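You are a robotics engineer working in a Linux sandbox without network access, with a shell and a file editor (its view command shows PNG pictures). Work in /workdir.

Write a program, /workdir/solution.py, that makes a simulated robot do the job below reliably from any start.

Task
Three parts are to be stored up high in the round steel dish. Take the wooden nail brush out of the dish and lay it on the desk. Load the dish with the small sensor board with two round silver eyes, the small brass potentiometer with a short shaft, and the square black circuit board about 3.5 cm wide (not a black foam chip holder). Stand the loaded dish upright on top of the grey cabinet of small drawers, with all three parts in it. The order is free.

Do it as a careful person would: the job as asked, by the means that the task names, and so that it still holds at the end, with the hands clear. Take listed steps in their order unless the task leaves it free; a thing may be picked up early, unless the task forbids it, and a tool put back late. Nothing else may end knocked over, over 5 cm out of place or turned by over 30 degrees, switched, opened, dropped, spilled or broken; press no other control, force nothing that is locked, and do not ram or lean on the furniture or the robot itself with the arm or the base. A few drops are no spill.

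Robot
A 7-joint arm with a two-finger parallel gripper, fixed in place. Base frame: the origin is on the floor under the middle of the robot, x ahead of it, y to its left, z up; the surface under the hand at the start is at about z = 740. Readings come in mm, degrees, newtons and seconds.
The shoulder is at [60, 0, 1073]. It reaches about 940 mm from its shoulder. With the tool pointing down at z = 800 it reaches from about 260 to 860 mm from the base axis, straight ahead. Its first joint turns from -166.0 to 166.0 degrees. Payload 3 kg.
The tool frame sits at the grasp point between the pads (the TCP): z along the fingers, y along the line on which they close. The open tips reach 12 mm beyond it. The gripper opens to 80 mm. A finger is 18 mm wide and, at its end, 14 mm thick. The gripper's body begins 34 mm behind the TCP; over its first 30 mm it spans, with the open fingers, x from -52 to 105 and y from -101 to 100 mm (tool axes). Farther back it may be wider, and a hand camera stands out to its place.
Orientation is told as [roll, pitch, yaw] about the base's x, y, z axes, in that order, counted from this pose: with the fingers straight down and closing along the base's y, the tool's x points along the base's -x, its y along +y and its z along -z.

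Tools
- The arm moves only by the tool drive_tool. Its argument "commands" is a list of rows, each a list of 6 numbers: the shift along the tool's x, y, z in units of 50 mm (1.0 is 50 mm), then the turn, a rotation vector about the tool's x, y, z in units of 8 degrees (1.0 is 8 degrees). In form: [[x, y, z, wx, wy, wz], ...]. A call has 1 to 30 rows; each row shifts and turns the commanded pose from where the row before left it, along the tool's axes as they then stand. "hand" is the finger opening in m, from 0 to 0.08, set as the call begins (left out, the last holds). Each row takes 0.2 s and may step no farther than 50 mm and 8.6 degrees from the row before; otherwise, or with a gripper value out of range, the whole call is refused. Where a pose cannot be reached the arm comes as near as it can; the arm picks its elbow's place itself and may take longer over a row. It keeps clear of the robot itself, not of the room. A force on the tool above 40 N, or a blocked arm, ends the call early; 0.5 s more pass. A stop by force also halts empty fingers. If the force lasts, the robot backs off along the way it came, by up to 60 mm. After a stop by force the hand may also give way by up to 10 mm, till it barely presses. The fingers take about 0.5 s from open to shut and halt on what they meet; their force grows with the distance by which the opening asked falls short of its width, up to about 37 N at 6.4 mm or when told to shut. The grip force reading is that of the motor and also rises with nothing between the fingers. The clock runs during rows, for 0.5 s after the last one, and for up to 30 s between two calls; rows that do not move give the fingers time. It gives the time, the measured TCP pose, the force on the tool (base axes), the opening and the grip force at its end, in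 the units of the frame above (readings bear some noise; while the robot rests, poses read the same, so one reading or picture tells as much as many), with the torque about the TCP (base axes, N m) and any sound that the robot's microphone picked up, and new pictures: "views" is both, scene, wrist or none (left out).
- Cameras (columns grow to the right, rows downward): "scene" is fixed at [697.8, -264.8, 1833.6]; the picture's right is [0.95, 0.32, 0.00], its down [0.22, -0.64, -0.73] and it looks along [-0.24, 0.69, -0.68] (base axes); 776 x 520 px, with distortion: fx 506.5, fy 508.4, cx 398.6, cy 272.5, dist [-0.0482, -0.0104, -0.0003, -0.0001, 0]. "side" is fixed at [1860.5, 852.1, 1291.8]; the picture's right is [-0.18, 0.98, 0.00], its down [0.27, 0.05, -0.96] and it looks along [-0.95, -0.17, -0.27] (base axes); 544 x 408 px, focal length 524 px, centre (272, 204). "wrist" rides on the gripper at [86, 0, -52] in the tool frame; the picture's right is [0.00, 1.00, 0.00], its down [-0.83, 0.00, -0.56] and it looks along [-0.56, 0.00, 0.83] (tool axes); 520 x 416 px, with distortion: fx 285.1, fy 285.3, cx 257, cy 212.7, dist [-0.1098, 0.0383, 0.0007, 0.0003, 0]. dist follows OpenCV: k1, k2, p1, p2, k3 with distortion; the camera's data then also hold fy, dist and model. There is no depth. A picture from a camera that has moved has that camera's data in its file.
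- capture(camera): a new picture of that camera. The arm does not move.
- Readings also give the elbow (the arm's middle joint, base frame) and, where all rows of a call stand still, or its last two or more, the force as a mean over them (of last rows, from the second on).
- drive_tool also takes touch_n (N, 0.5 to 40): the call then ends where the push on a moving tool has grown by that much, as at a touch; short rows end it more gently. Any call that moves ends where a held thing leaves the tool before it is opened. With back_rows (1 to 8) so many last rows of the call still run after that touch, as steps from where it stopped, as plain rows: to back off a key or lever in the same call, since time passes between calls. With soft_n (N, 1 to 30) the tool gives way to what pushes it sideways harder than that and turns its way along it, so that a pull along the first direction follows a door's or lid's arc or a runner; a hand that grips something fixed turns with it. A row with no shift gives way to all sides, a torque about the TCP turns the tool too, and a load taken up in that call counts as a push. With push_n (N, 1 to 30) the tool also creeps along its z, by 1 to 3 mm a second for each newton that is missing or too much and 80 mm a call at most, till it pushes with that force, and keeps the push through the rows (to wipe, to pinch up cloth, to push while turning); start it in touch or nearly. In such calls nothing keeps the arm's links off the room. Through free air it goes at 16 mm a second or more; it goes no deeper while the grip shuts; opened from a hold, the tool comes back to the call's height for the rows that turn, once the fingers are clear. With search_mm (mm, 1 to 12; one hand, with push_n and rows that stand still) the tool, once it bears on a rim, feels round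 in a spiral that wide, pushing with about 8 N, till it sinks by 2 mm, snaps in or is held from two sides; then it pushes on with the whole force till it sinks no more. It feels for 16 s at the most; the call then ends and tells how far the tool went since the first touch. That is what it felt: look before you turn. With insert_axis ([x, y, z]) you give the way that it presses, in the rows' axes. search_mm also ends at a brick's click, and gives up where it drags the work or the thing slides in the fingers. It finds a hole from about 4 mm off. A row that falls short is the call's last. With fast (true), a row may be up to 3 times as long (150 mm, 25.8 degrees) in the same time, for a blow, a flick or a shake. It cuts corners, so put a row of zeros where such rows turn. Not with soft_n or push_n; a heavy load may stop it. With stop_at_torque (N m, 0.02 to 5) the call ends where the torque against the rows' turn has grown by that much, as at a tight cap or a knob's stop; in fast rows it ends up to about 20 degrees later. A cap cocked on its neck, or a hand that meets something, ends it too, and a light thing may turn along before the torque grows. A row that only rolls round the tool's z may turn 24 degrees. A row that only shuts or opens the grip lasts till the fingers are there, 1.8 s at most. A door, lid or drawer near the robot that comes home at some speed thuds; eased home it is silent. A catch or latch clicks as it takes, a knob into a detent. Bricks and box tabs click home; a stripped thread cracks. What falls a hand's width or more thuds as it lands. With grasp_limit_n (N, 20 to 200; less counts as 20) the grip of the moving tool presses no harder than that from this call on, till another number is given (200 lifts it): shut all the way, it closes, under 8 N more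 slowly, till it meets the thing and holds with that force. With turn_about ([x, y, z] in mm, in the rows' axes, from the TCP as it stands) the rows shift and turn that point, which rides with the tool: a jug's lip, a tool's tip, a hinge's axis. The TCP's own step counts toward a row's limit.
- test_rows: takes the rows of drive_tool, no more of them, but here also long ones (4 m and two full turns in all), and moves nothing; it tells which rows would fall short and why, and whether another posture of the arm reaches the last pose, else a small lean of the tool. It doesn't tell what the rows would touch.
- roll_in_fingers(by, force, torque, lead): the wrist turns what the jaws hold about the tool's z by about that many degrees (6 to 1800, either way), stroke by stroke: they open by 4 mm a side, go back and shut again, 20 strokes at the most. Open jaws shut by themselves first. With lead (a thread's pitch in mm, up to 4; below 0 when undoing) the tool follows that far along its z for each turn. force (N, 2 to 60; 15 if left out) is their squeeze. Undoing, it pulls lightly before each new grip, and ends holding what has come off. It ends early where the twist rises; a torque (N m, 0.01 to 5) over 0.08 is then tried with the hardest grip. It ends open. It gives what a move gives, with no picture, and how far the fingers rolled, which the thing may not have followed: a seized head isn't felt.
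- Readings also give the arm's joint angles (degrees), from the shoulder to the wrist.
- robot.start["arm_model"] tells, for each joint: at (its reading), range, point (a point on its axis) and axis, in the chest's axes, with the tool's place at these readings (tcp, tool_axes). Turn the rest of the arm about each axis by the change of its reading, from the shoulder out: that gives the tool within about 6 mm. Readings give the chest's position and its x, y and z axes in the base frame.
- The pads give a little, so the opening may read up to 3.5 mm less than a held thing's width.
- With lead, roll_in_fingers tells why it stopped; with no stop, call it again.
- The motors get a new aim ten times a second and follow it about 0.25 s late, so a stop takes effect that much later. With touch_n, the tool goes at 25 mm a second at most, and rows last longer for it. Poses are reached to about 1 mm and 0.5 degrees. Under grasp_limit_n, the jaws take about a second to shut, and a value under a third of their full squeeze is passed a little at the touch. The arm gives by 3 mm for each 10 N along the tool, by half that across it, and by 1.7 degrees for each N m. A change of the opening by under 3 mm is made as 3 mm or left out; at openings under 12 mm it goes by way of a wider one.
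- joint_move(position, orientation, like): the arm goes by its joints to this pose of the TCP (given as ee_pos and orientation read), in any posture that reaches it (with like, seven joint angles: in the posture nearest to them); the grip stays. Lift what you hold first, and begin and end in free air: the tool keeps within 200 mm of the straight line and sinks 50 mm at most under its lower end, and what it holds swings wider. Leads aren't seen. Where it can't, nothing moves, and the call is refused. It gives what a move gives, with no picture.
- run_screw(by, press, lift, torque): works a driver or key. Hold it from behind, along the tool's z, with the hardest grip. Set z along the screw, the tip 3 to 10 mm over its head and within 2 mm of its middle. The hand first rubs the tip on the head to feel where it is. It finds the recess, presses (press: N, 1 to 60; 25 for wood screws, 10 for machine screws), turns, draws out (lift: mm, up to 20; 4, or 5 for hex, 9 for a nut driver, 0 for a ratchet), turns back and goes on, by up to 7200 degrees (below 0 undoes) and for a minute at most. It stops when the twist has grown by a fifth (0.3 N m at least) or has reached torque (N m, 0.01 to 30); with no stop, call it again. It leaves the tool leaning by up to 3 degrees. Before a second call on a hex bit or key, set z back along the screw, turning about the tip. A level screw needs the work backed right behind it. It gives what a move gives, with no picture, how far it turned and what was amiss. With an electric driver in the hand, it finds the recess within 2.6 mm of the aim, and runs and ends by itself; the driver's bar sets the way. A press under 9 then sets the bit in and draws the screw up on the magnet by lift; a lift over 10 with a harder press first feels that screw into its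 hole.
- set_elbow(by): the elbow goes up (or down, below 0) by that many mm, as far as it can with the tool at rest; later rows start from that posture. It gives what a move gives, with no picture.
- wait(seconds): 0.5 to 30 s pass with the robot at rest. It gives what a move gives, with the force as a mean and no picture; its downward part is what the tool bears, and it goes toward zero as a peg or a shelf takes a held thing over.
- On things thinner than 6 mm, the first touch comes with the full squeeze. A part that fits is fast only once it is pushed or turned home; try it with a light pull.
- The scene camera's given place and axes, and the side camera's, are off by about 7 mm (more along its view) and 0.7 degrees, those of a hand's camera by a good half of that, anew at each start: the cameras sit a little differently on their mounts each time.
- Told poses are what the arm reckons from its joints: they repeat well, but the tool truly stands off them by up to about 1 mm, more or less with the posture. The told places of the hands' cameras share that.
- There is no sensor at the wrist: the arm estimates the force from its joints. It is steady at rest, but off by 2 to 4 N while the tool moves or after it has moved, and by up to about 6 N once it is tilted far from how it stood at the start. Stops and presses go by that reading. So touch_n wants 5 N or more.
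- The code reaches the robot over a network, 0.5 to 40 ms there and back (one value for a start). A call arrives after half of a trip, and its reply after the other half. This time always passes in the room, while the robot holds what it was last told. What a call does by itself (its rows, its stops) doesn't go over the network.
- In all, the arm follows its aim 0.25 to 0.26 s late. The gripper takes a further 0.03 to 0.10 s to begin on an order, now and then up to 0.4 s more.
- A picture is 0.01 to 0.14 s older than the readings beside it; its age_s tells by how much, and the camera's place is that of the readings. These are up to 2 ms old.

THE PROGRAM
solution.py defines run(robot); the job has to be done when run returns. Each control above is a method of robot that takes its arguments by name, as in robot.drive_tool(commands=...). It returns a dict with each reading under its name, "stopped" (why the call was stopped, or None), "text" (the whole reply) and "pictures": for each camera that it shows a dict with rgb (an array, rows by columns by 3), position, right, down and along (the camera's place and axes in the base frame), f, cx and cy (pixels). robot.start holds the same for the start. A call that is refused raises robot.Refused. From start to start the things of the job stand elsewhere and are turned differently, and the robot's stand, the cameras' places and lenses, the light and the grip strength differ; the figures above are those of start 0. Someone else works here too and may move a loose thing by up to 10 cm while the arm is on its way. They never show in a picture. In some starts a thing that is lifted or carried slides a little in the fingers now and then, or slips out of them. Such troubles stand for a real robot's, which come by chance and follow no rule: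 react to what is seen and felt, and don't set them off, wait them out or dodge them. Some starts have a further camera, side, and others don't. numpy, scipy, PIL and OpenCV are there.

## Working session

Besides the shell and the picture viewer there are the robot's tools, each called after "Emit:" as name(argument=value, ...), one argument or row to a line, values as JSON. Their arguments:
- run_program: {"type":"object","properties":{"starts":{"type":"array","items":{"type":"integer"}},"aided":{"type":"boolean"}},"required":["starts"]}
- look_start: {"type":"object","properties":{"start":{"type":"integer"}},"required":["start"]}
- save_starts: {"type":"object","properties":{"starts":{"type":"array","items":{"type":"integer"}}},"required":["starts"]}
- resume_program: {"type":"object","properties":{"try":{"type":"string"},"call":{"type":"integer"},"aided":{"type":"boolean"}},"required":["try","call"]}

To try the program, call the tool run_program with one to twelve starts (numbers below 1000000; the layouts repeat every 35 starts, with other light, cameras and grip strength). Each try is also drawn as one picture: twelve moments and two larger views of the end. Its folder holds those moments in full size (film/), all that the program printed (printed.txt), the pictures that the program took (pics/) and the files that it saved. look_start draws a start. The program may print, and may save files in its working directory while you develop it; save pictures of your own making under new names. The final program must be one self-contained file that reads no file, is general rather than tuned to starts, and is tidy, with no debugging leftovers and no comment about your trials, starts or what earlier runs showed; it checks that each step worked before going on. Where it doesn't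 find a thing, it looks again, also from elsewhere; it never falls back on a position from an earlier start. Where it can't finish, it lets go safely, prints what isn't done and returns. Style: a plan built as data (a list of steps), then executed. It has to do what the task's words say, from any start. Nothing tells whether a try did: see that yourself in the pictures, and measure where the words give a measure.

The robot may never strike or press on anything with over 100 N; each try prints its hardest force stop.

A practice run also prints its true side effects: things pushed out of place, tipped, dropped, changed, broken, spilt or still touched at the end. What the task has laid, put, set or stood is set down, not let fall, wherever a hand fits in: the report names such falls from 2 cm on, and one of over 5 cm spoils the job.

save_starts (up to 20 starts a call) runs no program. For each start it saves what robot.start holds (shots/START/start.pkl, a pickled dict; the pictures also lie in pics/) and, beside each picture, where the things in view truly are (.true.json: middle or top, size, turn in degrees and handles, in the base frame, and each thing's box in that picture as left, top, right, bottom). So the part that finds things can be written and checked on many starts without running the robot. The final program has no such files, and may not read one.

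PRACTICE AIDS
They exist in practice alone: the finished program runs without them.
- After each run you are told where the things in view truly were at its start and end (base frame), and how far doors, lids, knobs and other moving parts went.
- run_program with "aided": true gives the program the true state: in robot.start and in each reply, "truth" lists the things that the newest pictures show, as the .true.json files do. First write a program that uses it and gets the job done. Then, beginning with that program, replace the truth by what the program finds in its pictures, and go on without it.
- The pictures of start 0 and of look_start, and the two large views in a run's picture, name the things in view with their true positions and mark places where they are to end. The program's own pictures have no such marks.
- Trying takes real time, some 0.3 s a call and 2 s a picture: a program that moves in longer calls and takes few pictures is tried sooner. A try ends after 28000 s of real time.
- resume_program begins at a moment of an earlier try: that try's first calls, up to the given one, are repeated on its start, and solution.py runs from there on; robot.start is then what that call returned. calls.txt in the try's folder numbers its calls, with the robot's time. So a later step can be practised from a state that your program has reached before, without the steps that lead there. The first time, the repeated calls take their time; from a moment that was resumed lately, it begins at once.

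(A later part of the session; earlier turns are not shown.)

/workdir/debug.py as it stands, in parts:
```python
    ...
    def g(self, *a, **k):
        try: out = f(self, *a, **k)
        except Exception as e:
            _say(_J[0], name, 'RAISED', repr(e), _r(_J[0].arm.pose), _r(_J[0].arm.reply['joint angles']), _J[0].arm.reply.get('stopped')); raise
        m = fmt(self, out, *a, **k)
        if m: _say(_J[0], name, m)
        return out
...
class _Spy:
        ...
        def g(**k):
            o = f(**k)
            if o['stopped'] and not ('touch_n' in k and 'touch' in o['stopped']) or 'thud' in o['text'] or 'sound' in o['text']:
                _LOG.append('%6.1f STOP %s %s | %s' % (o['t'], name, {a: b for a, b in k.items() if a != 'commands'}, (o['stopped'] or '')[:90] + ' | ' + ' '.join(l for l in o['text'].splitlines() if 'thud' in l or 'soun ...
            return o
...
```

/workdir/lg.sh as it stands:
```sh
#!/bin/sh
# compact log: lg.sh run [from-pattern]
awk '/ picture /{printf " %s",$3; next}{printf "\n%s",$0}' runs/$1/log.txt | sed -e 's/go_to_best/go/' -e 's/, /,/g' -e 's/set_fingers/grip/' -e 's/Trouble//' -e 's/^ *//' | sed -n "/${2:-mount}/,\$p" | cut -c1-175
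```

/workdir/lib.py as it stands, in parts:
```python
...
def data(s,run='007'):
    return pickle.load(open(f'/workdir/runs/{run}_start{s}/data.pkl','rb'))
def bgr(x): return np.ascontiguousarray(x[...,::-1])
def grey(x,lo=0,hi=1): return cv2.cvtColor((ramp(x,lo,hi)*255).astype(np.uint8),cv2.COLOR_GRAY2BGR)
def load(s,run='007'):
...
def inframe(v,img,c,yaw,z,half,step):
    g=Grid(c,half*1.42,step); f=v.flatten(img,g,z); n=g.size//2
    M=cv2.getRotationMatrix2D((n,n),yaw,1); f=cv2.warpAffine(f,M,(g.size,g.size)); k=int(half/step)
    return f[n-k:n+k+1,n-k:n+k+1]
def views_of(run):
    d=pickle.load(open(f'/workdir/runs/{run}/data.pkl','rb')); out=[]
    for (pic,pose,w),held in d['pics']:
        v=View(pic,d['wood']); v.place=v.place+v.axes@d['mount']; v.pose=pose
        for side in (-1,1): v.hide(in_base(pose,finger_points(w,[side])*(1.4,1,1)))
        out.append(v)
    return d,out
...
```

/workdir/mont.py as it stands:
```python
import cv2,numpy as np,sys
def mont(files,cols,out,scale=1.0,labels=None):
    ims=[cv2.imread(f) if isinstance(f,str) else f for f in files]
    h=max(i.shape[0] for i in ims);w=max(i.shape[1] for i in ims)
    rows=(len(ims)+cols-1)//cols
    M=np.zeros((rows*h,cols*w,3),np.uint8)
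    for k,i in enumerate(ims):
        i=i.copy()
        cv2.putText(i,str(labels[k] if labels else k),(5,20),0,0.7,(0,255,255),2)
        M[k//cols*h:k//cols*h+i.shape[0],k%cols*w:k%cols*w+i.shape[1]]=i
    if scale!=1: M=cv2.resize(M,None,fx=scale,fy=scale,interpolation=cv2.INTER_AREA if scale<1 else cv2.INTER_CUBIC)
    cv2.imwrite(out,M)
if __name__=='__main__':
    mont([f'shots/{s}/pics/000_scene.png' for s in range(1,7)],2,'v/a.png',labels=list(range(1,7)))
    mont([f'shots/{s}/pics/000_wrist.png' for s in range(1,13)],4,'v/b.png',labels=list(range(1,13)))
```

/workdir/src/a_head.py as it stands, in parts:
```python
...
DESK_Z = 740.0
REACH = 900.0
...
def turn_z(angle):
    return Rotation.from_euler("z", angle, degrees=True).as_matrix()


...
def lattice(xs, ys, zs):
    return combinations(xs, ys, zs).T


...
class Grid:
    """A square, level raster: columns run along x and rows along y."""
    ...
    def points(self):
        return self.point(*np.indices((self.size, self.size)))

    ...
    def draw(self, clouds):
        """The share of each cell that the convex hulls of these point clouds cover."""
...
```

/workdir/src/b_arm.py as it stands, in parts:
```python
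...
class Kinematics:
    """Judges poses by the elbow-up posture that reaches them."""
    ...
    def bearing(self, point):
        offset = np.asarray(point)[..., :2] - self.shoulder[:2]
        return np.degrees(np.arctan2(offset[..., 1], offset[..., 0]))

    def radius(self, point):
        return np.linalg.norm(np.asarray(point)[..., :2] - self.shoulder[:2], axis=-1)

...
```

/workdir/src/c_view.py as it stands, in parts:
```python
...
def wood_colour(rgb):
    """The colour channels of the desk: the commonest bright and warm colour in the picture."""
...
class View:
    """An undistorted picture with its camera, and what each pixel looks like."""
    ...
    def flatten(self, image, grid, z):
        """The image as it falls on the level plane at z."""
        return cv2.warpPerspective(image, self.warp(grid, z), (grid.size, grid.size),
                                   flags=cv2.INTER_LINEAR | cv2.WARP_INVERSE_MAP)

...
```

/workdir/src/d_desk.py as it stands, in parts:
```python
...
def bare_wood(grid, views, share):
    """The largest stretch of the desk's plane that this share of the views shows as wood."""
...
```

Emit:
run_program(
  starts=[36,40,41,44,45,47,49,50],
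)

```text
start 36: the program ran to its end; ended at 338 s after 195 calls; force stops 1, the hardest at 40 N; side effects: none; picture: runs/017_start36/film.png
truly, at the start (base frame, mm): nail brush middle [300.0, 390.0, 771.0], turned 0.0 degrees; electronics desk top [580.0, 500.0, 740.0], turned 0.0 degrees; distance sensor middle [666.0, 476.0, 747.0], turned -117.0 degrees; parts dish top [300.0, 390.0, 754.0], turned 0.0 degrees; brass potentiometer middle [475.0, 293.0, 748.0], turned 39.0 degrees; stepper driver board middle [830.0, 328.0, 744.0], turned -173.0 degrees; steel parts dish middle [300.0, 390.0, 761.0], turned 0.0 degrees; small parts cabinet top top [90.0, 885.0, 1040.0], turned 0.0 degrees
truly, at the end (base frame, mm): nail brush middle [554.0, 400.0, 757.0], turned 0.0 degrees; electronics desk top [580.0, 500.0, 740.0], turned 0.0 degrees; distance sensor middle [98.0, 909.0, 1061.0], turned -145.0 degrees; parts dish top [92.0, 882.0, 1054.0], turned -62.0 degrees; brass potentiometer middle [126.0, 862.0, 1062.0], turned 65.0 degrees; stepper driver board middle [73.0, 864.0, 1058.0], turned 65.0 degrees; steel parts dish middle [92.0, 882.0, 1061.0], turned -62.0 degrees; small parts cabinet top top [90.0, 885.0, 1040.0], turned 0.0 degrees; driver chip middle [76.0, 857.0, 1061.0], turned 65.0 degrees; brass potentiometer shaft middle [126.0, 873.0, 1058.0], turned to -0.0 degrees (shut 0.0, open 300.0); top second small parts cabinet drawer middle [42.0, 880.0, 988.0], slid to 0.0 (shut 0.0, open 125.0); top third small parts cabinet drawer middle [139.0, 880.0, 988.0], slid to 0.0 (shut 0.0, open 125.0); top left small parts cabinet drawer middle [-55.0, 880.0, 988.0], slid to 0.0 (shut 0.0, open 125.0); top right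 small parts cabinet drawer middle [236.0, 880.0, 988.0], slid to 0.0 (shut 0.0, open 125.0); second second small parts cabinet drawer middle [42.0, 880.0, 915.0], slid to 0.0 (shut 0.0, open 125.0); second third small parts cabinet drawer middle [139.0, 880.0, 915.0], slid to 0.0 (shut 0.0, open 125.0)
truly, parts that move: top left small parts cabinet drawer slides from 0 (shut) to 125 (open) mm: 0 at the start, 0 to 0 on the way, 0 at the end; top second small parts cabinet drawer slides from 0 (shut) to 125 (open) mm: 0 at the start, 0 to 0 on the way, 0 at the end; top third small parts cabinet drawer slides from 0 (shut) to 125 (open) mm: 0 at the start, 0 to 0 on the way, 0 at the end; second left small parts cabinet drawer slides from 0 (shut) to 125 (open) mm: 0 at the start, 0 to 0 on the way, 0 at the end; second second small parts cabinet drawer slides from 0 (shut) to 125 (open) mm: 0 at the start, 0 to 0 on the way, 0 at the end; second third small parts cabinet drawer slides from 0 (shut) to 125 (open) mm: 0 at the start, 0 to 0 on the way, 0 at the end; top right small parts cabinet drawer slides from 0 (shut) to 125 (open) mm: 0 at the start, 0 to 0 on the way, 0 at the end; third left small parts cabinet drawer slides from 0 (shut) to 125 (open) mm: 0 at the start, 0 to 0 on the way, 0 at the end
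Trying to find the cabinet: the arm fell short of its aim.
Done: the brush lies on the desk and the loaded dish stands on the cabinet.

start 40: the program ran to its end; ended at 317 s after 204 calls; force stops 1, the hardest at 40 N; side effects: none; picture: runs/017_start40/film.png
truly, at the start (base frame, mm): nail brush middle [250.0, 390.0, 771.0], turned 0.0 degrees; electronics desk top [530.0, 500.0, 740.0], turned 0.0 degrees; distance sensor middle [683.0, 419.0, 747.0], turned 122.0 degrees; parts dish top [250.0, 390.0, 754.0], turned 0.0 degrees; brass potentiometer middle [361.0, 388.0, 748.0], turned 123.0 degrees; stepper driver board middle [598.0, 481.0, 744.0], turned -173.0 degrees; steel parts dish middle [250.0, 390.0, 761.0], turned 0.0 degrees; small parts cabinet top top [40.0, 885.0, 1040.0], turned 0.0 degrees
truly, at the end (base frame, mm): nail brush middle [487.0, 376.0, 757.0], turned 0.0 degrees; electronics desk top [530.0, 500.0, 740.0], turned 0.0 degrees; distance sensor middle [51.0, 880.0, 1061.0], turned -74.0 degrees; parts dish top [34.0, 880.0, 1054.0], turned 163.0 degrees; brass potentiometer middle [20.0, 903.0, 1065.0], turned -142.0 degrees; stepper driver board middle [12.0, 861.0, 1058.0], turned -52.0 degrees; steel parts dish middle [34.0, 880.0, 1061.0], turned 163.0 degrees; small parts cabinet top top [40.0, 885.0, 1040.0], turned 0.0 degrees; driver chip middle [4.0, 860.0, 1061.0], turned -52.0 degrees; brass potentiometer shaft middle [15.0, 894.0, 1058.0], turned to 0.0 degrees (shut 0.0, open 300.0); top second small parts cabinet drawer middle [-8.0, 880.0, 988.0], slid to 0.0 (shut 0.0, open 125.0); top third small parts cabinet drawer middle [89.0, 880.0, 988.0], slid to 0.0 (shut 0.0,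 open 125.0); top left small parts cabinet drawer middle [-105.0, 880.0, 988.0], slid to 0.0 (shut 0.0, open 125.0); top right small parts cabinet drawer middle [186.0, 880.0, 988.0], slid to 0.0 (shut 0.0, open 125.0); second second small parts cabinet drawer middle [-8.0, 880.0, 915.0], slid to 0.0 (shut 0.0, open 125.0); second third small parts cabinet drawer middle [89.0, 880.0, 915.0], slid to 0.0 (shut 0.0, open 125.0)
truly, parts that move: top second small parts cabinet drawer slides from 0 (shut) to 125 (open) mm: 0 at the start, 0 to 0 on the way, 0 at the end; top left small parts cabinet drawer slides from 0 (shut) to 125 (open) mm: 0 at the start, 0 to 0 on the way, 0 at the end; top third small parts cabinet drawer slides from 0 (shut) to 125 (open) mm: 0 at the start, 0 to 0 on the way, 0 at the end; second second small parts cabinet drawer slides from 0 (shut) to 125 (open) mm: 0 at the start, 0 to 0 on the way, 0 at the end; second left small parts cabinet drawer slides from 0 (shut) to 125 (open) mm: 0 at the start, 0 to 0 on the way, 0 at the end; second third small parts cabinet drawer slides from 0 (shut) to 125 (open) mm: 0 at the start, 0 to 0 on the way, 0 at the end; top right small parts cabinet drawer slides from 0 (shut) to 125 (open) mm: 0 at the start, 0 to 0 on the way, 0 at the end; heat dial turns from 0 (shut) to 270 (open) degrees: 0 at the start, 0 to 0 on the way, 0 at the end
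Done: the brush lies on the desk and the loaded dish stands on the cabinet.

start 41: the program ran to its end; ended at 300 s after 176 calls; force stops 0; side effects: none; picture: runs/017_start41/film.png
truly, at the start (base frame, mm): nail brush middle [390.0, -150.0, 771.0], turned -90.0 degrees; electronics desk top [500.0, -430.0, 740.0], turned -90.0 degrees; distance sensor middle [451.0, -470.0, 747.0], turned 140.0 degrees; parts dish top [390.0, -150.0, 754.0], turned -90.0 degrees; brass potentiometer middle [327.0, -483.0, 748.0], turned 139.0 degrees; stepper driver board middle [400.0, -288.0, 744.0], turned -14.0 degrees; steel parts dish middle [390.0, -150.0, 761.0], turned -90.0 degrees; small parts cabinet top top [885.0, 60.0, 1040.0], turned -90.0 degrees
truly, at the end (base frame, mm): nail brush middle [388.0, -609.0, 757.0], turned -90.0 degrees; electronics desk top [500.0, -430.0, 740.0], turned -90.0 degrees; distance sensor middle [897.0, 63.0, 1061.0], turned -52.0 degrees; parts dish top [880.0, 59.0, 1054.0], turned 79.0 degrees; brass potentiometer middle [880.0, 21.0, 1063.0], turned 9.0 degrees; stepper driver board middle [858.0, 66.0, 1058.0], turned 175.0 degrees; steel parts dish middle [880.0, 59.0, 1061.0], turned 79.0 degrees; small parts cabinet top top [885.0, 60.0, 1040.0], turned -90.0 degrees; driver chip middle [863.0, 71.0, 1061.0], turned 175.0 degrees; brass potentiometer shaft middle [890.0, 27.0, 1062.0], turned to 0.1 degrees (shut 0.0, open 300.0); top second small parts cabinet drawer middle [880.0, 108.0, 988.0], slid to 0.0 (shut 0.0, open 125.0); top third small parts cabinet drawer middle [880.0, 11.0, 988.0], slid to 0.0 (shut 0.0, open 125.0); top left small parts cabinet drawer middle [880.0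, 205.0, 988.0], slid to 0.0 (shut 0.0, open 125.0); top right small parts cabinet drawer middle [880.0, -86.0, 988.0], slid to 0.0 (shut 0.0, open 125.0); second second small parts cabinet drawer middle [880.0, 108.0, 915.0], slid to 0.0 (shut 0.0, open 125.0); second third small parts cabinet drawer middle [880.0, 11.0, 915.0], slid to 0.0 (shut 0.0, open 125.0)
truly, parts that move: top second small parts cabinet drawer slides from 0 (shut) to 125 (open) mm: 0 at the start, 0 to 0 on the way, 0 at the end; top left small parts cabinet drawer slides from 0 (shut) to 125 (open) mm: 0 at the start, 0 to 0 on the way, 0 at the end; top third small parts cabinet drawer slides from 0 (shut) to 125 (open) mm: 0 at the start, 0 to 0 on the way, 0 at the end; second second small parts cabinet drawer slides from 0 (shut) to 125 (open) mm: 0 at the start, 0 to 0 on the way, 0 at the end; top right small parts cabinet drawer slides from 0 (shut) to 125 (open) mm: 0 at the start, 0 to 0 on the way, 0 at the end; second right small parts cabinet drawer slides from 0 (shut) to 125 (open) mm: 0 at the start, 0 to 0 on the way, 0 at the end; second third small parts cabinet drawer slides from 0 (shut) to 125 (open) mm: 0 at the start, 0 to 0 on the way, 0 at the end; voltage dial turns from 0 (shut) to 270 (open) degrees: 0 at the start, 0 to 0 on the way, 0 at the end
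Done: the brush lies on the desk and the loaded dish stands on the cabinet.

start 44: the program ran to its end; ended at 249 s after 176 calls; force stops 0; side effects: none; picture: runs/017_start44/film.png
truly, at the start (base frame, mm): nail brush middle [340.0, -200.0, 771.0], turned -90.0 degrees; electronics desk top [450.0, -480.0, 740.0], turned -90.0 degrees; distance sensor middle [291.0, -520.0, 747.0], turned 67.0 degrees; parts dish top [340.0, -200.0, 754.0], turned -90.0 degrees; brass potentiometer middle [438.0, -303.0, 748.0], turned -104.0 degrees; stepper driver board middle [233.0, -568.0, 744.0], turned -24.0 degrees; steel parts dish middle [340.0, -200.0, 761.0], turned -90.0 degrees; small parts cabinet top top [835.0, 10.0, 1040.0], turned -90.0 degrees
truly, at the end (base frame, mm): nail brush middle [340.0, -656.0, 757.0], turned -89.0 degrees; electronics desk top [450.0, -480.0, 740.0], turned -90.0 degrees; distance sensor middle [322.0, -203.0, 761.0], turned 88.0 degrees; parts dish top [340.0, -200.0, 754.0], turned -90.0 degrees; brass potentiometer middle [438.0, -303.0, 748.0], turned -104.0 degrees; stepper driver board middle [233.0, -568.0, 744.0], turned -24.0 degrees; steel parts dish middle [340.0, -200.0, 761.0], turned -90.0 degrees; small parts cabinet top top [835.0, 10.0, 1040.0], turned -90.0 degrees; clogged carbon filter middle [722.0, -560.0, 829.0], turned -90.0 degrees; unmarked spare chip middle [625.0, -695.0, 750.0], turned -90.0 degrees; chip carrier foam middle [625.0, -695.0, 744.0], turned -90.0 degrees; red-dotted reject chip middle [625.0, -735.0, 750.0], turned -90.0 degrees; purple rechargeable cell middle [541.0, -650.0, 748.0], turned -90.0 degrees; chip carrier foam middle [625.0, -735.0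, 744.0], turned -90.0 degrees; fan rotor middle [747.0, -560.0, 827.0], turned to 0.0 degrees (shut 0.0, open 360.0); blue rechargeable cell middle [526.0, -650.0, 748.0], turned -90.0 degrees
truly, parts that move: top second small parts cabinet drawer slides from 0 (shut) to 125 (open) mm: 0 at the start, 0 to 0 on the way, 0 at the end; top left small parts cabinet drawer slides from 0 (shut) to 125 (open) mm: 0 at the start, 0 to 0 on the way, 0 at the end; top third small parts cabinet drawer slides from 0 (shut) to 125 (open) mm: 0 at the start, 0 to 0 on the way, 0 at the end; top right small parts cabinet drawer slides from 0 (shut) to 125 (open) mm: 0 at the start, 0 to 0 on the way, 0 at the end; second right small parts cabinet drawer slides from 0 (shut) to 125 (open) mm: 0 at the start, 0 to 0 on the way, 0 at the end; second third small parts cabinet drawer slides from 0 (shut) to 125 (open) mm: 0 at the start, 0 to 0 on the way, 0 at the end; fan rotor turns from 0 (shut) to 360 (open) degrees: 0 at the start, 0 to 0 on the way, 0 at the end; heat dial turns from 0 (shut) to 270 (open) degrees: 0 at the start, 0 to 0 on the way, 0 at the end
Trying to put the black board in the dish: the arm has no way there.
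Trying to put the black board in the dish: the arm has no way there.
Trying to put the black board in the dish: the arm has no way there.
Trying to put the black board in the dish: the arm has no way there.
Trying to put the black board in the dish: the arm has no way there.
Trying to put the black board in the dish: the arm has no way there.
Not done: put the black board in the dish; put the potentiometer in the dish; stand the dish on the cabinet; check the dish on the cabinet.

start 45: the program ran to its end; ended at 142 s after 212 calls; force stops 0; side effects: none; picture: runs/017_start45/film.png
truly, at the start (base frame, mm): nail brush middle [200.0, 390.0, 771.0], turned 0.0 degrees; electronics desk top [480.0, 500.0, 740.0], turned 0.0 degrees; distance sensor middle [575.0, 315.0, 747.0], turned 3.0 degrees; parts dish top [200.0, 390.0, 754.0], turned 0.0 degrees; brass potentiometer middle [326.0, 324.0, 748.0], turned 162.0 degrees; stepper driver board middle [509.0, 315.0, 744.0], turned 46.0 degrees; steel parts dish middle [200.0, 390.0, 761.0], turned 0.0 degrees; small parts cabinet top top [-10.0, 885.0, 1040.0], turned 0.0 degrees
truly, at the end (base frame, mm): nail brush middle [200.0, 390.0, 771.0], turned 0.0 degrees; electronics desk top [480.0, 500.0, 740.0], turned 0.0 degrees; distance sensor middle [575.0, 315.0, 747.0], turned 3.0 degrees; parts dish top [200.0, 390.0, 754.0], turned 0.0 degrees; brass potentiometer middle [326.0, 324.0, 748.0], turned 162.0 degrees; stepper driver board middle [509.0, 315.0, 744.0], turned 46.0 degrees; steel parts dish middle [200.0, 390.0, 761.0], turned 0.0 degrees; small parts cabinet top top [-10.0, 885.0, 1040.0], turned 0.0 degrees
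truly, parts that move: top second small parts cabinet drawer slides from 0 (shut) to 125 (open) mm: 0 at the start, 0 to 0 on the way, 0 at the end; top left small parts cabinet drawer slides from 0 (shut) to 125 (open) mm: 0 at the start, 0 to 0 on the way, 0 at the end; top third small parts cabinet drawer slides from 0 (shut) to 125 (open) mm: 0 at the start, 0 to 0 on the way, 0 at the end; top right small parts cabinet drawer slides from 0 (shut) to 125 (open) mm: 0 at the start, 0 to 0 on the way, 0 at the end; second right small parts cabinet drawer slides from 0 (shut) to 125 (open) mm: 0 at the start, 0 to 0 on the way, 0 at the end; supply power key slides from 0 (shut) to 2 (open) mm: -0 at the start, -0 to -0 on the way, -0 at the end; heat dial turns from 0 (shut) to 270 (open) degrees: 0 at the start, 0 to 0 on the way, 0 at the end; station power key slides from 0 (shut) to 2 (open) mm: -0 at the start, -0 to -0 on the way, -0 at the end
Trying to find the cabinet: the arm fell short of its aim.
Trying to find the cabinet: the arm fell short of its aim.
Trying to find the cabinet: the arm fell short of its aim.
Trying to find the cabinet: the arm fell short of its aim.
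Trying to find the cabinet: the arm fell short of its aim.
Trying to find the cabinet: the arm fell short of its aim.
Not done: find the cabinet; lay the nail brush on the desk; put the sensor board in the dish; put the black board in the dish; put the potentiometer in the dish; stand the dish on the cabinet; check the dish on the cabinet.

start 47: the program ran to its end; ended at 315 s after 185 calls; force stops 0; side effects: none; picture: runs/017_start47/film.png
truly, at the start (base frame, mm): nail brush middle [300.0, 390.0, 771.0], turned 0.0 degrees; electronics desk top [580.0, 500.0, 740.0], turned 0.0 degrees; distance sensor middle [570.0, 321.0, 747.0], turned 158.0 degrees; parts dish top [300.0, 390.0, 754.0], turned 0.0 degrees; brass potentiometer middle [711.0, 384.0, 748.0], turned -128.0 degrees; stepper driver board middle [804.0, 302.0, 744.0], turned -46.0 degrees; steel parts dish middle [300.0, 390.0, 761.0], turned 0.0 degrees; small parts cabinet top top [90.0, 885.0, 1040.0], turned 0.0 degrees; brass spacer middle [14.0, 830.0, 978.0], turned 0.0 degrees; spare relay middle [-27.0, 831.0, 978.0], turned -6.0 degrees; brass spacer middle [42.0, 830.0, 978.0], turned 0.0 degrees; brass spacer middle [70.0, 830.0, 978.0], turned -6.0 degrees; spare relay middle [-56.0, 831.0, 978.0], turned 7.0 degrees; spare relay middle [-83.0, 831.0, 978.0], turned -1.0 degrees; trimmer middle [111.0, 832.0, 975.0], turned -10.0 degrees
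truly, at the end (base frame, mm): nail brush middle [510.0, 424.0, 757.0], turned 0.0 degrees; electronics desk top [580.0, 500.0, 740.0], turned 0.0 degrees; distance sensor middle [83.0, 879.0, 1061.0], turned 116.0 degrees; parts dish top [97.0, 886.0, 1054.0], turned -63.0 degrees; brass potentiometer middle [88.0, 923.0, 1062.0], turned -151.0 degrees; stepper driver board middle [118.0, 892.0, 1058.0], turned -169.0 degrees; steel parts dish middle [97.0, 886.0, 1061.0], turned -63.0 degrees; small parts cabinet top top [90.0, 885.0, 1040.0], turned 0.0 degrees; driver chip middle [122.0, 899.0, 1061.0], turned -169.0 degrees; brass potentiometer shaft middle [80.0, 913.0, 1062.0], turned to 0.0 degrees (shut 0.0, open 300.0); top third small parts cabinet drawer middle [139.0, 880.0, 988.0], slid to 0.0 (shut 0.0, open 125.0); top second small parts cabinet drawer middle [42.0, 880.0, 988.0], slid to 0.0 (shut 0.0, open 125.0); top right small parts cabinet drawer middle [236.0, 880.0, 988.0], slid to 0.0 (shut 0.0, open 125.0); top left small parts cabinet drawer middle [-55.0, 880.0, 988.0], slid to 0.0 (shut 0.0, open 125.0); second third small parts cabinet drawer middle [139.0, 880.0, 915.0], slid to 0.0 (shut 0.0, open 125.0); second second small parts cabinet drawer middle [42.0, 880.0, 915.0], slid to 0.0 (shut 0.0, open 125.0)
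truly, parts that move: top second small parts cabinet drawer slides from 0 (shut) to 125 (open) mm: 0 at the start, 0 to 0 on the way, 0 at the end; top third small parts cabinet drawer slides from 0 (shut) to 125 (open) mm: 0 at the start, 0 to 0 on the way, 0 at the end; top right small parts cabinet drawer slides from 0 (shut) to 125 (open) mm: 0 at the start, 0 to 0 on the way, 0 at the end; supply power key slides from 0 (shut) to 2 (open) mm: -0 at the start, -0 to -0 on the way, -0 at the end; voltage dial turns from 0 (shut) to 270 (open) degrees: 0 at the start, 0 to 0 on the way, 0 at the end; second right small parts cabinet drawer slides from 0 (shut) to 125 (open) mm: 0 at the start, 0 to 0 on the way, 0 at the end; top left small parts cabinet drawer slides from 0 (shut) to 125 (open) mm: 0 at the start, 0 to 0 on the way, 0 at the end; brass potentiometer shaft turns from 0 (shut) to 300 (open) degrees: 0 at the start, 0 to 0 on the way, 0 at the end
Trying to stand the dish on the cabinet: it did not come to rest where it should.
Done: the brush lies on the desk and the loaded dish stands on the cabinet.

start 49: the program ran to its end; ended at 109 s after 63 calls; force stops 4, the hardest at 53 N; side effects: none; picture: runs/017_start49/film.png
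truly, at the start (base frame, mm): nail brush middle [200.0, 390.0, 771.0], turned 0.0 degrees; electronics desk top [480.0, 500.0, 740.0], turned 0.0 degrees; distance sensor middle [619.0, 455.0, 747.0], turned 168.0 degrees; parts dish top [200.0, 390.0, 754.0], turned 0.0 degrees; brass potentiometer middle [497.0, 294.0, 748.0], turned -165.0 degrees; stepper driver board middle [604.0, 335.0, 744.0], turned -57.0 degrees; steel parts dish middle [200.0, 390.0, 761.0], turned 0.0 degrees; small parts cabinet top top [-10.0, 885.0, 1040.0], turned 0.0 degrees
truly, at the end (base frame, mm): nail brush middle [200.0, 390.0, 771.0], turned 0.0 degrees; electronics desk top [480.0, 500.0, 740.0], turned 0.0 degrees; distance sensor middle [619.0, 455.0, 747.0], turned 168.0 degrees; parts dish top [200.0, 390.0, 754.0], turned 0.0 degrees; brass potentiometer middle [497.0, 294.0, 748.0], turned -165.0 degrees; stepper driver board middle [604.0, 335.0, 744.0], turned -57.0 degrees; steel parts dish middle [200.0, 390.0, 761.0], turned 0.0 degrees; small parts cabinet top top [-10.0, 885.0, 1040.0], turned 0.0 degrees
truly, parts that move: top second small parts cabinet drawer slides from 0 (shut) to 125 (open) mm: 0 at the start, 0 to 0 on the way, 0 at the end; top third small parts cabinet drawer slides from 0 (shut) to 125 (open) mm: 0 at the start, 0 to 0 on the way, 0 at the end; top left small parts cabinet drawer slides from 0 (shut) to 125 (open) mm: 0 at the start, 0 to 0 on the way, 0 at the end; top right small parts cabinet drawer slides from 0 (shut) to 125 (open) mm: 0 at the start, 0 to 0 on the way, 0 at the end; second second small parts cabinet drawer slides from 0 (shut) to 125 (open) mm: 0 at the start, 0 to 0 on the way, 0 at the end; second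 third small parts cabinet drawer slides from 0 (shut) to 125 (open) mm: 0 at the start, 0 to 0 on the way, 0 at the end; second left small parts cabinet drawer slides from 0 (shut) to 125 (open) mm: 0 at the start, 0 to 0 on the way, 0 at the end; second right small parts cabinet drawer slides from 0 (shut) to 125 (open) mm: 0 at the start, 0 to 0 on the way, 0 at the end
Trying to survey the desk: the arm met something on its way.
Trying to survey the desk: the arm met something on its way.
Trying to survey the desk: the arm fell short of its aim.
Trying to survey the desk: the arm met something on its way.
Trying to survey the desk: the arm fell short of its aim.
Trying to survey the desk: the arm met something on its way.
Not done: survey the desk; find the cabinet; lay the nail brush on the desk; put the sensor board in the dish; put the black board in the dish; put the potentiometer in the dish; stand the dish on the cabinet; check the dish on the cabinet.

start 50: the program ran to its end; ended at 345 s after 216 calls; force stops 1, the hardest at 40 N; side effects: none; picture: runs/017_start50/film.png
truly, at the start (base frame, mm): nail brush middle [200.0, 390.0, 771.0], turned 0.0 degrees; electronics desk top [480.0, 500.0, 740.0], turned 0.0 degrees; distance sensor middle [612.0, 360.0, 747.0], turned -128.0 degrees; parts dish top [200.0, 390.0, 754.0], turned 0.0 degrees; brass potentiometer middle [485.0, 452.0, 748.0], turned 0.0 degrees; stepper driver board middle [675.0, 317.0, 744.0], turned 84.0 degrees; steel parts dish middle [200.0, 390.0, 761.0], turned 0.0 degrees; small parts cabinet top top [-10.0, 885.0, 1040.0], turned 0.0 degrees
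truly, at the end (base frame, mm): nail brush middle [410.0, 377.0, 757.0], turned 0.0 degrees; electronics desk top [480.0, 500.0, 740.0], turned 0.0 degrees; distance sensor middle [-19.0, 877.0, 1061.0], turned 125.0 degrees; parts dish top [-5.0, 883.0, 1054.0], turned -106.0 degrees; brass potentiometer middle [-4.0, 916.0, 1062.0], turned 22.0 degrees; stepper driver board middle [17.0, 884.0, 1058.0], turned 1.0 degrees; steel parts dish middle [-5.0, 883.0, 1061.0], turned -106.0 degrees; small parts cabinet top top [-10.0, 885.0, 1040.0], turned 0.0 degrees; driver chip middle [12.0, 878.0, 1061.0], turned 1.0 degrees; brass potentiometer shaft middle [4.0, 925.0, 1058.0], turned to 0.0 degrees (shut 0.0, open 300.0); top third small parts cabinet drawer middle [39.0, 880.0, 988.0], slid to 0.0 (shut 0.0, open 125.0); top second small parts cabinet drawer middle [-58.0, 880.0, 988.0], slid to 0.0 (shut 0.0, open 125.0); top right small parts cabinet drawer middle [136.0, 880.0, 988.0], slid to 0.0 (shut 0.0, open 125.0); top left small parts cabinet drawer middle [-155.0, 880.0, 988.0], slid to 0.0 (shut 0.0, open 125.0); second third small parts cabinet drawer middle [39.0, 880.0, 915.0], slid to 0.0 (shut 0.0, open 125.0); second second small parts cabinet drawer middle [-58.0, 880.0, 915.0], slid to 0.0 (shut 0.0, open 125.0)
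truly, parts that move: top second small parts cabinet drawer slides from 0 (shut) to 125 (open) mm: 0 at the start, 0 to 0 on the way, 0 at the end; top third small parts cabinet drawer slides from 0 (shut) to 125 (open) mm: 0 at the start, 0 to 0 on the way, 0 at the end; top left small parts cabinet drawer slides from 0 (shut) to 125 (open) mm: 0 at the start, 0 to 0 on the way, 0 at the end; top right small parts cabinet drawer slides from 0 (shut) to 125 (open) mm: 0 at the start, 0 to 0 on the way, 0 at the end; second second small parts cabinet drawer slides from 0 (shut) to 125 (open) mm: 0 at the start, 0 to 0 on the way, 0 at the end; second third small parts cabinet drawer slides from 0 (shut) to 125 (open) mm: 0 at the start, 0 to 0 on the way, 0 at the end; supply power key slides from 0 (shut) to 2 (open) mm: -0 at the start, -0 to -0 on the way, -0 at the end; voltage dial turns from 0 (shut) to 270 (open) degrees: 0 at the start, 0 to 0 on the way, 0 at the end
Done: the brush lies on the desk and the loaded dish stands on the cabinet.
```

```bash
cd /workdir && grep -h STOP runs/017_start{36,40,50,47}/log.txt | cut -c1-220; echo == 49; ./lg.sh 017_start49 . | head -22; echo == 45;  ./lg.sh 017_start45 . | head -24; echo == 44; ./lg.sh 017_start44 'guesses black' | head -14;  echo == 47; ./lg.sh 017_start47 | tail -14
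```

```text
 138.7 STOP drive_tool {'touch_n': 5} | stopped in row 22: the force on the tool changed by as much as was asked; the commanded po | 
 183.6 STOP drive_tool {'touch_n': 5} | stopped in row 28: the force on the tool changed by as much as was asked; the commanded po | 
 208.7 STOP drive_tool {'touch_n': 5} | stopped in row 21: the force on the tool passed its limit at 40 N (the readings are from a | 
 227.9 STOP drive_tool {'touch_n': 5} | stopped in row 28: the force on the tool changed by as much as was asked; the commanded po | 
 268.9 STOP drive_tool {'touch_n': 5} | stopped in row 26: the force on the tool changed by as much as was asked; the commanded po | 
 318.5 STOP drive_tool {'touch_n': 5} | stopped in row 19: the force on the tool changed by as much as was asked; the commanded po | 
 117.4 STOP drive_tool {'touch_n': 5} | stopped in row 22: the force on the tool changed by as much as was asked; the commanded po | 
 161.4 STOP drive_tool {'touch_n': 5} | stopped in row 28: the force on the tool changed by as much as was asked; the commanded po | 
 188.8 STOP drive_tool {'touch_n': 5} | stopped in row 21: the force on the tool changed by as much as was asked; the commanded po | 
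 211.3 STOP drive_tool {'touch_n': 5} | stopped in row 28: the force on the tool changed by as much as was asked; the commanded po | 
 212.1 STOP drive_tool {'hand': 0.040799999999999996} | stopped in row 1: the force on the tool passed its limit at 40 N (the readings are from af | 
 260.1 STOP drive_tool {'touch_n': 5} | stopped in row 28: the force on the tool changed by as much as was asked; the commanded po | 
 308.5 STOP drive_tool {'touch_n': 5} | stopped in row 17: the force on the tool changed by as much as was asked; the commanded po | 
 126.0 STOP drive_tool {'touch_n': 5} | stopped in row 22: the force on the tool changed by as much as was asked; the commanded po | 
 166.5 STOP drive_tool {'touch_n': 5} | stopped in row 27: the force on the tool changed by as much as was asked; the commanded po | 
 213.1 STOP drive_tool {'touch_n': 5} | stopped in row 21: the force on the tool changed by as much as was asked; the commanded po | 
 232.6 STOP drive_tool {'touch_n': 5} | stopped in row 28: the force on the tool changed by as much as was asked; the commanded po | 
 280.2 STOP drive_tool {'touch_n': 5} | stopped in row 28: the force on the tool passed its limit at 40 N (the readings are from a | 
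 326.6 STOP drive_tool {'touch_n': 5} | stopped in row 19: the force on the tool changed by as much as was asked; the commanded po | 
 111.3 STOP drive_tool {'touch_n': 5} | stopped in row 22: the force on the tool changed by as much as was asked; the commanded po | 
 148.3 STOP drive_tool {'touch_n': 5} | stopped in row 29: the force on the tool changed by as much as was asked; the commanded po | 
 193.0 STOP drive_tool {'touch_n': 5} | stopped in row 27: the force on the tool changed by as much as was asked; the commanded po | 
 244.8 STOP drive_tool {'touch_n': 5} | stopped in row 28: the force on the tool changed by as much as was asked; the commanded po | 
 287.4 STOP drive_tool {'touch_n': 5} | stopped in row 7: the force on the tool changed by as much as was asked; the commanded pos | 
 296.5 STOP drive_tool {'touch_n': 5} | stopped in row 19: the force on the tool changed by as much as was asked; the commanded po | 
== 49
7.5 STOP drive_tool {} | stopped in row 28: the force on the tool passed its limit at 40 N (the readings are from a | 
7.5 move RAISED ('the arm met something on its way') [-438,390,1121,0,24,123] [113,40,44,61,-15,110,29] stopped in row 28: the force on the tool passed its limit at 40 N (the 
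7.5 go RAISED ('the arm met something on its way') [-438,390,1121,0,24,123] [113,40,44,61,-15,110,29] stopped in row 28: the force on the tool passed its limit at 40 N (the re
7.5 survey RAISED ('the arm met something on its way') [-438,390,1121,0,24,123] [113,40,44,61,-15,110,29] stopped in row 28: the force on the tool passed its limit at 40 N (th
11.4 STOP drive_tool {} | stopped in row 2: the force on the tool passed its limit at 40 N (the readings are from af | 
11.4 move RAISED ('the arm met something on its way') [-439,390,1122,1,24,124] [113,40,44,60,-14,110,29] stopped in row 2: the force on the tool passed its limit at 40 N (the 
11.4 go RAISED ('the arm met something on its way') [-439,390,1122,1,24,124] [113,40,44,60,-14,110,29] stopped in row 2: the force on the tool passed its limit at 40 N (the re
11.4 survey RAISED ('the arm met something on its way') [-439,390,1122,1,24,124] [113,40,44,60,-14,110,29] stopped in row 2: the force on the tool passed its limit at 40 N (th
15.9 go [-440,390,1120,1,24,124] cost 1.1 q [113,40,44,61,-14,109,29] #0
23.5 move RAISED ('the arm fell short of its aim') [604,383,1143,-1,24,101] [30,30,17,67,-29,97,-55] None
23.5 go RAISED ('the arm fell short of its aim') [604,383,1143,-1,24,101] [30,30,17,67,-29,97,-55] None
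23.5 survey RAISED ('the arm fell short of its aim') [604,383,1143,-1,24,101] [30,30,17,67,-29,97,-55] None
35.1 go [-440,387,1125,1,24,124] cost 1.1 q [114,39,43,61,-14,109,29] #1
43.8 go [605,386,1134,0,24,101] cost 0.6 q [30,31,17,67,-29,97,-55] #2
49.7 go [647,-331,1132,0,18,-12] cost 1.0 q [-23,42,-9,46,0,110,-19] #3
55.0 go [142,-176,1128,0,24,2] cost 0.3 q [-30,-62,-10,156,-23,105,-38] #4
60.5 go [47,-661,1134,0,12,-109] cost 1.1 q [-72,32,-31,66,18,98,10] #5
64.8 STOP drive_tool {} | stopped in row 16: the force on the tool passed its limit at 53 N (the readings are from a | 
64.8 move RAISED ('the arm met something on its way') [-448,-428,1127,0,23,-96] [-113,40,-39,58,6,104,-51] stopped in row 16: the force on the tool passed its limit at 53 N (t
64.8 go RAISED ('the arm met something on its way') [-448,-428,1127,0,23,-96] [-113,40,-39,58,6,104,-51] stopped in row 16: the force on the tool passed its limit at 53 N (the
64.8 survey RAISED ('the arm met something on its way') [-448,-428,1127,0,23,-96] [-113,40,-39,58,6,104,-51] stopped in row 16: the force on the tool passed its limit at 53 N 
66.8 route_to via [[-399,-386,1156],[-414,368,1156]]
== 45
6.1 go [-60,662,1134,0,12,82] cost 1.1 q [86,34,21,61,-7,98,22] #0
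10.1 go [-30,394,1127,0,24,148] cost 0.4 q [79,-18,28,126,-8,88,-42] #1
13.8 go [196,622,1134,0,18,95] cost 0.7 q [70,29,14,67,-11,102,-12] #2
17.6 go [422,646,1127,0,24,163] cost 0.8 q [57,36,16,62,-33,83,-89] #3
22.6 go [474,384,1128,0,24,27] cost 0.3 q [42,17,-1,85,6,101,13] #4
27.4 go [670,430,1127,0,24,138] cost 1.8 q [36,37,9,60,-29,82,-91] #5
27.4 survey mount [-1.0,2.3,-5.1]
36.5 go [530,271,1377,0,0,30] cost 1.0 q [30,7,0,63,0,110,0] #6
39.6 go [360,462,1397,0,-12,57] cost 1.0 q [42,-1,14,74,0,95,0] #7
42.6 go [120,549,1396,0,-12,84] cost 1.0 q [55,0,29,73,0,95,0] #8
42.6 can_follow NO
42.6 can_follow NO
42.6 can_follow NO
42.6 can_follow NO
42.6 can_follow NO
42.6 can_follow NO
42.6 can_follow NO
42.6 can_follow NO
42.6 can_follow NO
42.6 can_follow NO
42.6 can_follow NO
42.6 can_follow NO
42.6 can_follow NO
42.6 can_follow NO
== 44
153.1 guesses black board [[624,-736],[624,-696],[230,-566],[572,-40]]
153.1 route_to via [[423,-211,978],[511,-561,978]]
164.0 go [602,-676,873,0,24,109] cost 1.6 q [-54,68,9,47,-23,44,-149] #20
164.0 spot black board None
168.2 go [600,-670,993,0,24,110] cost 0.4 q [-55,57,10,50,-21,52,-151] #21
168.2 spot black board ([625,-734,740],179,0.78)
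172.3 go [603,-671,925,0,24,109] cost 2.0 q [-55,62,9,50,-22,47,-149] #22
172.3 spot black board ([625,-734,740],177,0.78)
172.3 go RAISED ('the arm has no way there') [603,-671,925,0,24,109] [-55,62,9,50,-22,47,-149] None
178.6 go [604,-673,873,0,24,110] cost 0.6 q [-54,67,9,48,-22,44,-149] #23
178.6 spot black board None
182.6 go [602,-670,993,0,24,110] cost 1.4 q [-55,57,10,49,-20,53,-151] #24
182.6 spot black board ([625,-734,740],179,0.78)
186.9 go [602,-671,925,0,24,109] cost 2.0 q [-54,61,9,52,-22,46,-149] #25
== 47
269.3 grip 0 -> 3.9
270.9 route_to via [[365,365,1114],[105,817,1114]]
284.6 go [106,818,1114,20,0,10] cost 0.0 q [80,43,10,56,-2,62,77]
287.4 STOP drive_tool {'touch_n': 5} | stopped in row 7: the force on the tool changed by as much as was asked; the commanded pos | 
287.4 feel True at [104.2,817.1,1102.3] aim [104.9,817.4,1062.5] F [-0.7,1.8,-3.1] w 3.9
291.2 go [105,817,1115,20,0,10] cost 0.0 q [80,43,10,55,-2,63,77]
296.5 STOP drive_tool {'touch_n': 5} | stopped in row 19: the force on the tool changed by as much as was asked; the commanded po | 
296.5 feel True at [104.9,816.8,1074.2] aim [104.9,817.4,1062.5] F [0.3,0.1,-0.4] w 3.9
298.6 grip 26 -> 26.0
300.4 route_to via [[96,599,1270],[83,599,1270]]
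315.2 go [91,799,1270,0,30,268] cost 3.6 q [79,35,15,51,-10,66,-176] #30
315.2 spot dish ([93,885,1040],0,0.77)
315.2 contents 4116 new 488
cpu 78
```

```bash
cd /workdir && python - <<'E'
from lib import *
d,vs=views_of('017_start44'); s=pickle.load(open('runs/017_start49/data.pkl','rb'))['start']
K=Kinematics(s); g=Grid(K.shoulder,REACH+140,4.0); ims=[]
for n in ('scene','wrist'):
    v=View(s['pictures'][n]); print(wood_colour(s['pictures'][n]['rgb']))
    ims+= [cv2.resize(bgr(v.rgb),(400,290)),cv2.resize(grey(v.looks['lit wood']),(400,290))]
for i in (20,21,22):
    ims.append(cv2.resize(bgr(inframe(vs[i],vs[i].rgb,(625,-715),0,748,50,0.35))[:, :],(290,290)))
ims=[np.pad(x,((0,0),(0,400-x.shape[1]),(0,0))) for x in ims]
mont(ims,4,'v/a.png',0.8)
E
```

```text
[ 0.27030897 -0.01361382  5.21397   ]
[0.44153142 0.03314936 5.095096  ]
```

View /workdir/v/a.png

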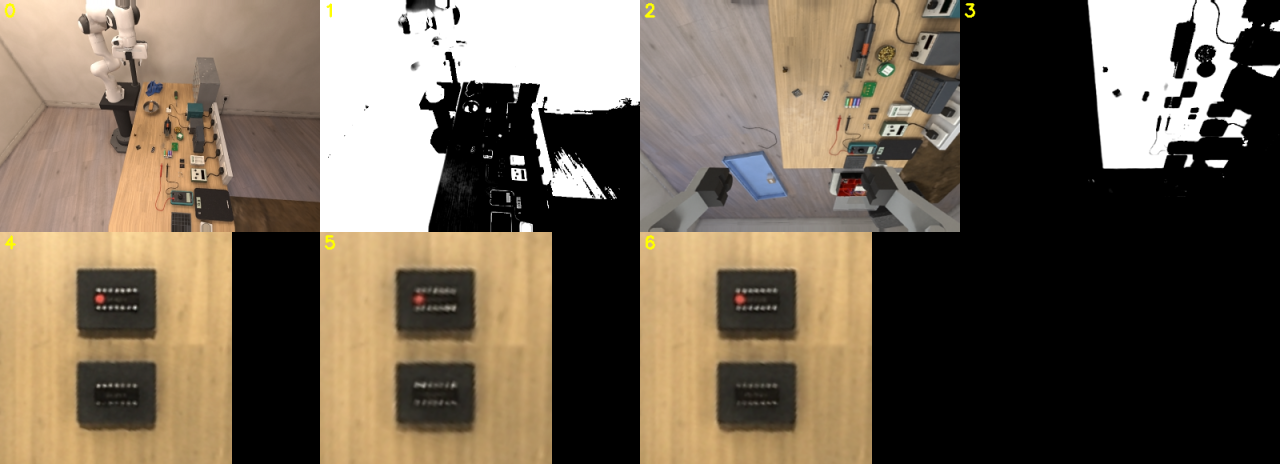

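Emit:
save_starts(
  starts=[40,41,42,43,44,45,46,47,48,49,50,51,52,53,54,55,56,57,58,59],
)

```text
shots/40: start.pkl, pics/000_scene.true.json, pics/000_wrist.true.json, pics/000_side.true.json
shots/41: start.pkl, pics/000_scene.true.json, pics/000_wrist.true.json, pics/000_side.true.json
shots/42: start.pkl, pics/000_scene.true.json, pics/000_wrist.true.json, pics/000_side.true.json
shots/43: start.pkl, pics/000_scene.true.json, pics/000_wrist.true.json, pics/000_side.true.json
shots/44: start.pkl, pics/000_scene.true.json, pics/000_wrist.true.json, pics/000_side.true.json
shots/45: start.pkl, pics/000_scene.true.json, pics/000_wrist.true.json, pics/000_side.true.json
shots/46: start.pkl, pics/000_scene.true.json, pics/000_wrist.true.json, pics/000_side.true.json
shots/47: start.pkl, pics/000_scene.true.json, pics/000_wrist.true.json, pics/000_side.true.json
shots/48: start.pkl, pics/000_scene.true.json, pics/000_wrist.true.json, pics/000_side.true.json
shots/49: start.pkl, pics/000_scene.true.json, pics/000_wrist.true.json, pics/000_side.true.json
shots/50: start.pkl, pics/000_scene.true.json, pics/000_wrist.true.json, pics/000_side.true.json
shots/51: start.pkl, pics/000_scene.true.json, pics/000_wrist.true.json, pics/000_side.true.json
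shots/52: start.pkl, pics/000_scene.true.json, pics/000_wrist.true.json, pics/000_side.true.json
shots/53: start.pkl, pics/000_scene.true.json, pics/000_wrist.true.json, pics/000_side.true.json
shots/54: start.pkl, pics/000_scene.true.json, pics/000_wrist.true.json, pics/000_side.true.json
shots/55: start.pkl, pics/000_scene.true.json, pics/000_wrist.true.json, pics/000_side.true.json
shots/56: start.pkl, pics/000_scene.true.json, pics/000_wrist.true.json, pics/000_side.true.json
shots/57: start.pkl, pics/000_scene.true.json, pics/000_wrist.true.json, pics/000_side.true.json
shots/58: start.pkl, pics/000_scene.true.json, pics/000_wrist.true.json, pics/000_side.true.json
shots/59: start.pkl, pics/000_scene.true.json, pics/000_wrist.true.json, pics/000_side.true.json
```

```bash
cd /workdir && cat tab.py | head -12; cat > t6.py <<'E'
from lib import *
import json
def desk_truth(s):
    for n in ('scene','wrist'):
        T=json.load(open(f'shots/{s}/pics/000_{n}.true.json'))
        T=T if isinstance(T,list) else T.get('things',T)
        for t in T:
            if t['name']=='electronics desk': return t
def first(start,g):
    under=Grid(start['ee_pos'],260,4.0); out=[]
    for n in ('scene','wrist'):
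        v=View(start['pictures'][n],np.zeros(3))
        patch=v.flatten(v.rgb*v.seen[...,None],under,DESK_Z)
        out.append(View(start['pictures'][n],wood_colour(patch)))
    return out
if __name__=='__main__':
  for s in map(int,sorted((x.split('/')[-1] for x in glob.glob('shots/*')),key=int)):
    st=pickle.load(open(f'shots/{s}/start.pkl','rb')); K=Kinematics(st); g=Grid(K.shoulder,REACH+140,4.0)
    t=desk_truth(s); c=np.array(t['top']); yaw=t['turn'] if 'turn' in t else [v for k,v in t.items() if 'turn' in k][0]
    true=g.draw([lattice((-700,700),(-260,470),[0])@turn_z(yaw).T+c])>0.5; reach=K.radius(g.points())<REACH
    far=ndimage.distance_transform_edt(~true)*4
    res=[]
    for vs in ([View(st['pictures'][n]) for n in ('scene','wrist')],first(st,g)):
        m=bare_wood(g,vs,0.3)&reach; b=K.bearing(g.points()[m]); bt=K.bearing(g.points()[true&reach])
        res.append((round((m&(far>40)).sum()/m.sum(),2),round((m&true).sum()/(true&reach).sum(),2),int(b.min()-bt.min()),int(b.max()-bt.max())))
    if max(res[0][0],res[1][0])>0.02 or res[1][1]<0.35 or max(abs(res[1][2]),abs(res[1][3]))>15: print(s,res)
E
python t6.py
```

```text
import json,pickle,glob,numpy as np
def truth(s):
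    T={}
    for f in glob.glob(f'shots/{s}/pics/*.true.json'):
        for t in json.load(open(f))['things']: T[t['name']]=t
    return T
if __name__=='__main__':
  names=set()
  for s in range(40):
    d=pickle.load(open(f'shots/{s}/start.pkl','rb'))
    T=truth(s); names|=set(T)
    D=T['electronics desk']; a=np.radians(D['yaw']); R=np.array([[np.cos(a),np.sin(a)],[-np.sin(a),np.cos(a)]])Traceback (most recent call last):
  File "/workdir/t6.py", line 19, in <module>
    t=desk_truth(s); c=np.array(t['top']); yaw=t['turn'] if 'turn' in t else [v for k,v in t.items() if 'turn' in k][0]
                                                                             ~~~~~~~~~~~~~~~~~~~~~~~~~~~~~~~~~~~~~~~^^^
IndexError: list index out of range
```

```bash
cd /workdir && ./lg.sh 017_start45 . | grep -v "can_follow NO" | sed -n 11,22p;  ./lg.sh 017_start36 . | grep -v "can_follow NO" | sed -n 11,24p
```

```text
42.6 route_to NONE
47.8 move RAISED ('the arm fell short of its aim') [-120,513,1380,0,-1,109] [51,20,80,62,-22,112,12] None
47.8 go RAISED ('the arm fell short of its aim') [-120,513,1380,0,-1,109] [51,20,80,62,-22,112,12] None
55.1 go [530,270,1377,0,0,30] cost 1.0 q [-18,12,58,63,-10,111,6] #9
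59.1 go [363,463,1396,0,-12,57] cost 1.0 q [-10,-1,66,73,1,95,0] #10
62.9 go [120,549,1395,0,-12,84] cost 1.0 q [0,-3,81,74,3,95,-2] #11
62.9 route_to NONE
66.4 move RAISED ('the arm fell short of its aim') [-120,512,1379,0,-1,109] [50,21,82,62,-23,112,13] None
66.4 go RAISED ('the arm fell short of its aim') [-120,512,1379,0,-1,109] [50,21,82,62,-23,112,13] None
73.8 go [531,272,1378,0,0,30] cost 1.0 q [-18,13,60,62,-12,111,7] #12
77.7 go [362,462,1396,0,-12,57] cost 1.0 q [-11,-1,67,74,1,95,-1] #13
81.5 go [120,549,1397,0,-12,84] cost 1.0 q [-3,-7,80,74,8,95,-4] #14
46.8 go [181,537,1398,0,-12,78] cost 1.0 q [58,-1,19,74,1,95,0] #8
50.4 move RAISED ('the arm fell short of its aim') [-38,543,1396,0,-12,100] [68,-1,32,74,0,95,0] None
50.4 go RAISED ('the arm fell short of its aim') [-38,543,1396,0,-12,100] [68,-1,32,74,0,95,0] None
56.7 go [541,269,1396,0,-12,29] cost 1.0 q [29,0,0,74,0,95,0] #9
59.4 go [389,443,1396,0,-12,53] cost 1.0 q [40,-1,13,74,0,94,0] #10
62.3 go [182,538,1397,0,-12,78] cost 1.0 q [51,0,26,73,0,95,0] #11
68.3 go [-46,542,1398,0,-12,101] cost 1.0 q [156,-1,-54,74,-1,95,1] #12
68.3 guesses cabinet [[89,883],[-8,883],[243,883]]
86.2 go [136,716,1291,0,-24,106] cost 1.4 q [107,23,-36,66,26,75,-33] #13
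90.5 go [17,679,1332,0,-24,70] cost 1.7 q [128,15,-39,71,1,74,22] #14
90.5 spot cabinet ([89,883,740],0,0.69)
90.5 guesses dish [[298,390],[10,388],[-16,418]]
105.4 go [315,457,979,0,24,77] cost 0.3 q [98,19,-38,110,4,78,-20] #15
105.4 spot dish ([296,390,740],0,0.83)
```

```bash
cd /workdir && sed -i "s/yaw=t\['turn'\] if.*/yaw=t['yaw']/" t6.py && python t6.py
```

```text
3 [(np.float64(0.0), np.float64(0.66), 0, -19), (np.float64(0.0), np.float64(0.66), 0, -19)]
7 [(np.float64(0.0), np.float64(0.61), 0, -28), (np.float64(0.0), np.float64(0.61), 0, -28)]
16 [(np.float64(0.0), np.float64(0.65), 0, -19), (np.float64(0.0), np.float64(0.65), 0, -19)]
17 [(np.float64(0.0), np.float64(0.71), 0, -20), (np.float64(0.0), np.float64(0.72), 0, -20)]
20 [(np.float64(0.0), np.float64(0.55), 0, -17), (np.float64(0.0), np.float64(0.56), 0, -16)]
21 [(np.float64(0.0), np.float64(0.67), 0, -28), (np.float64(0.0), np.float64(0.67), 0, -28)]
32 [(np.float64(0.0), np.float64(0.56), 11, -24), (np.float64(0.0), np.float64(0.57), 11, -24)]
39 [(np.float64(0.0), np.float64(0.63), 0, -27), (np.float64(0.0), np.float64(0.63), 0, -27)]
40 [(np.float64(0.0), np.float64(0.47), 0, -17), (np.float64(0.0), np.float64(0.48), 0, -16)]
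49 [(np.float64(0.86), np.float64(0.37), -195, 40), (np.float64(0.0), np.float64(0.69), 0, -4)]
50 [(np.float64(0.0), np.float64(0.5), 0, -16), (np.float64(0.0), np.float64(0.5), 0, -16)]
51 [(np.float64(0.0), np.float64(0.56), 0, -20), (np.float64(0.0), np.float64(0.56), 0, -19)]
55 [(np.float64(0.0), np.float64(0.53), 0, -19), (np.float64(0.0), np.float64(0.53), 0, -19)]
```

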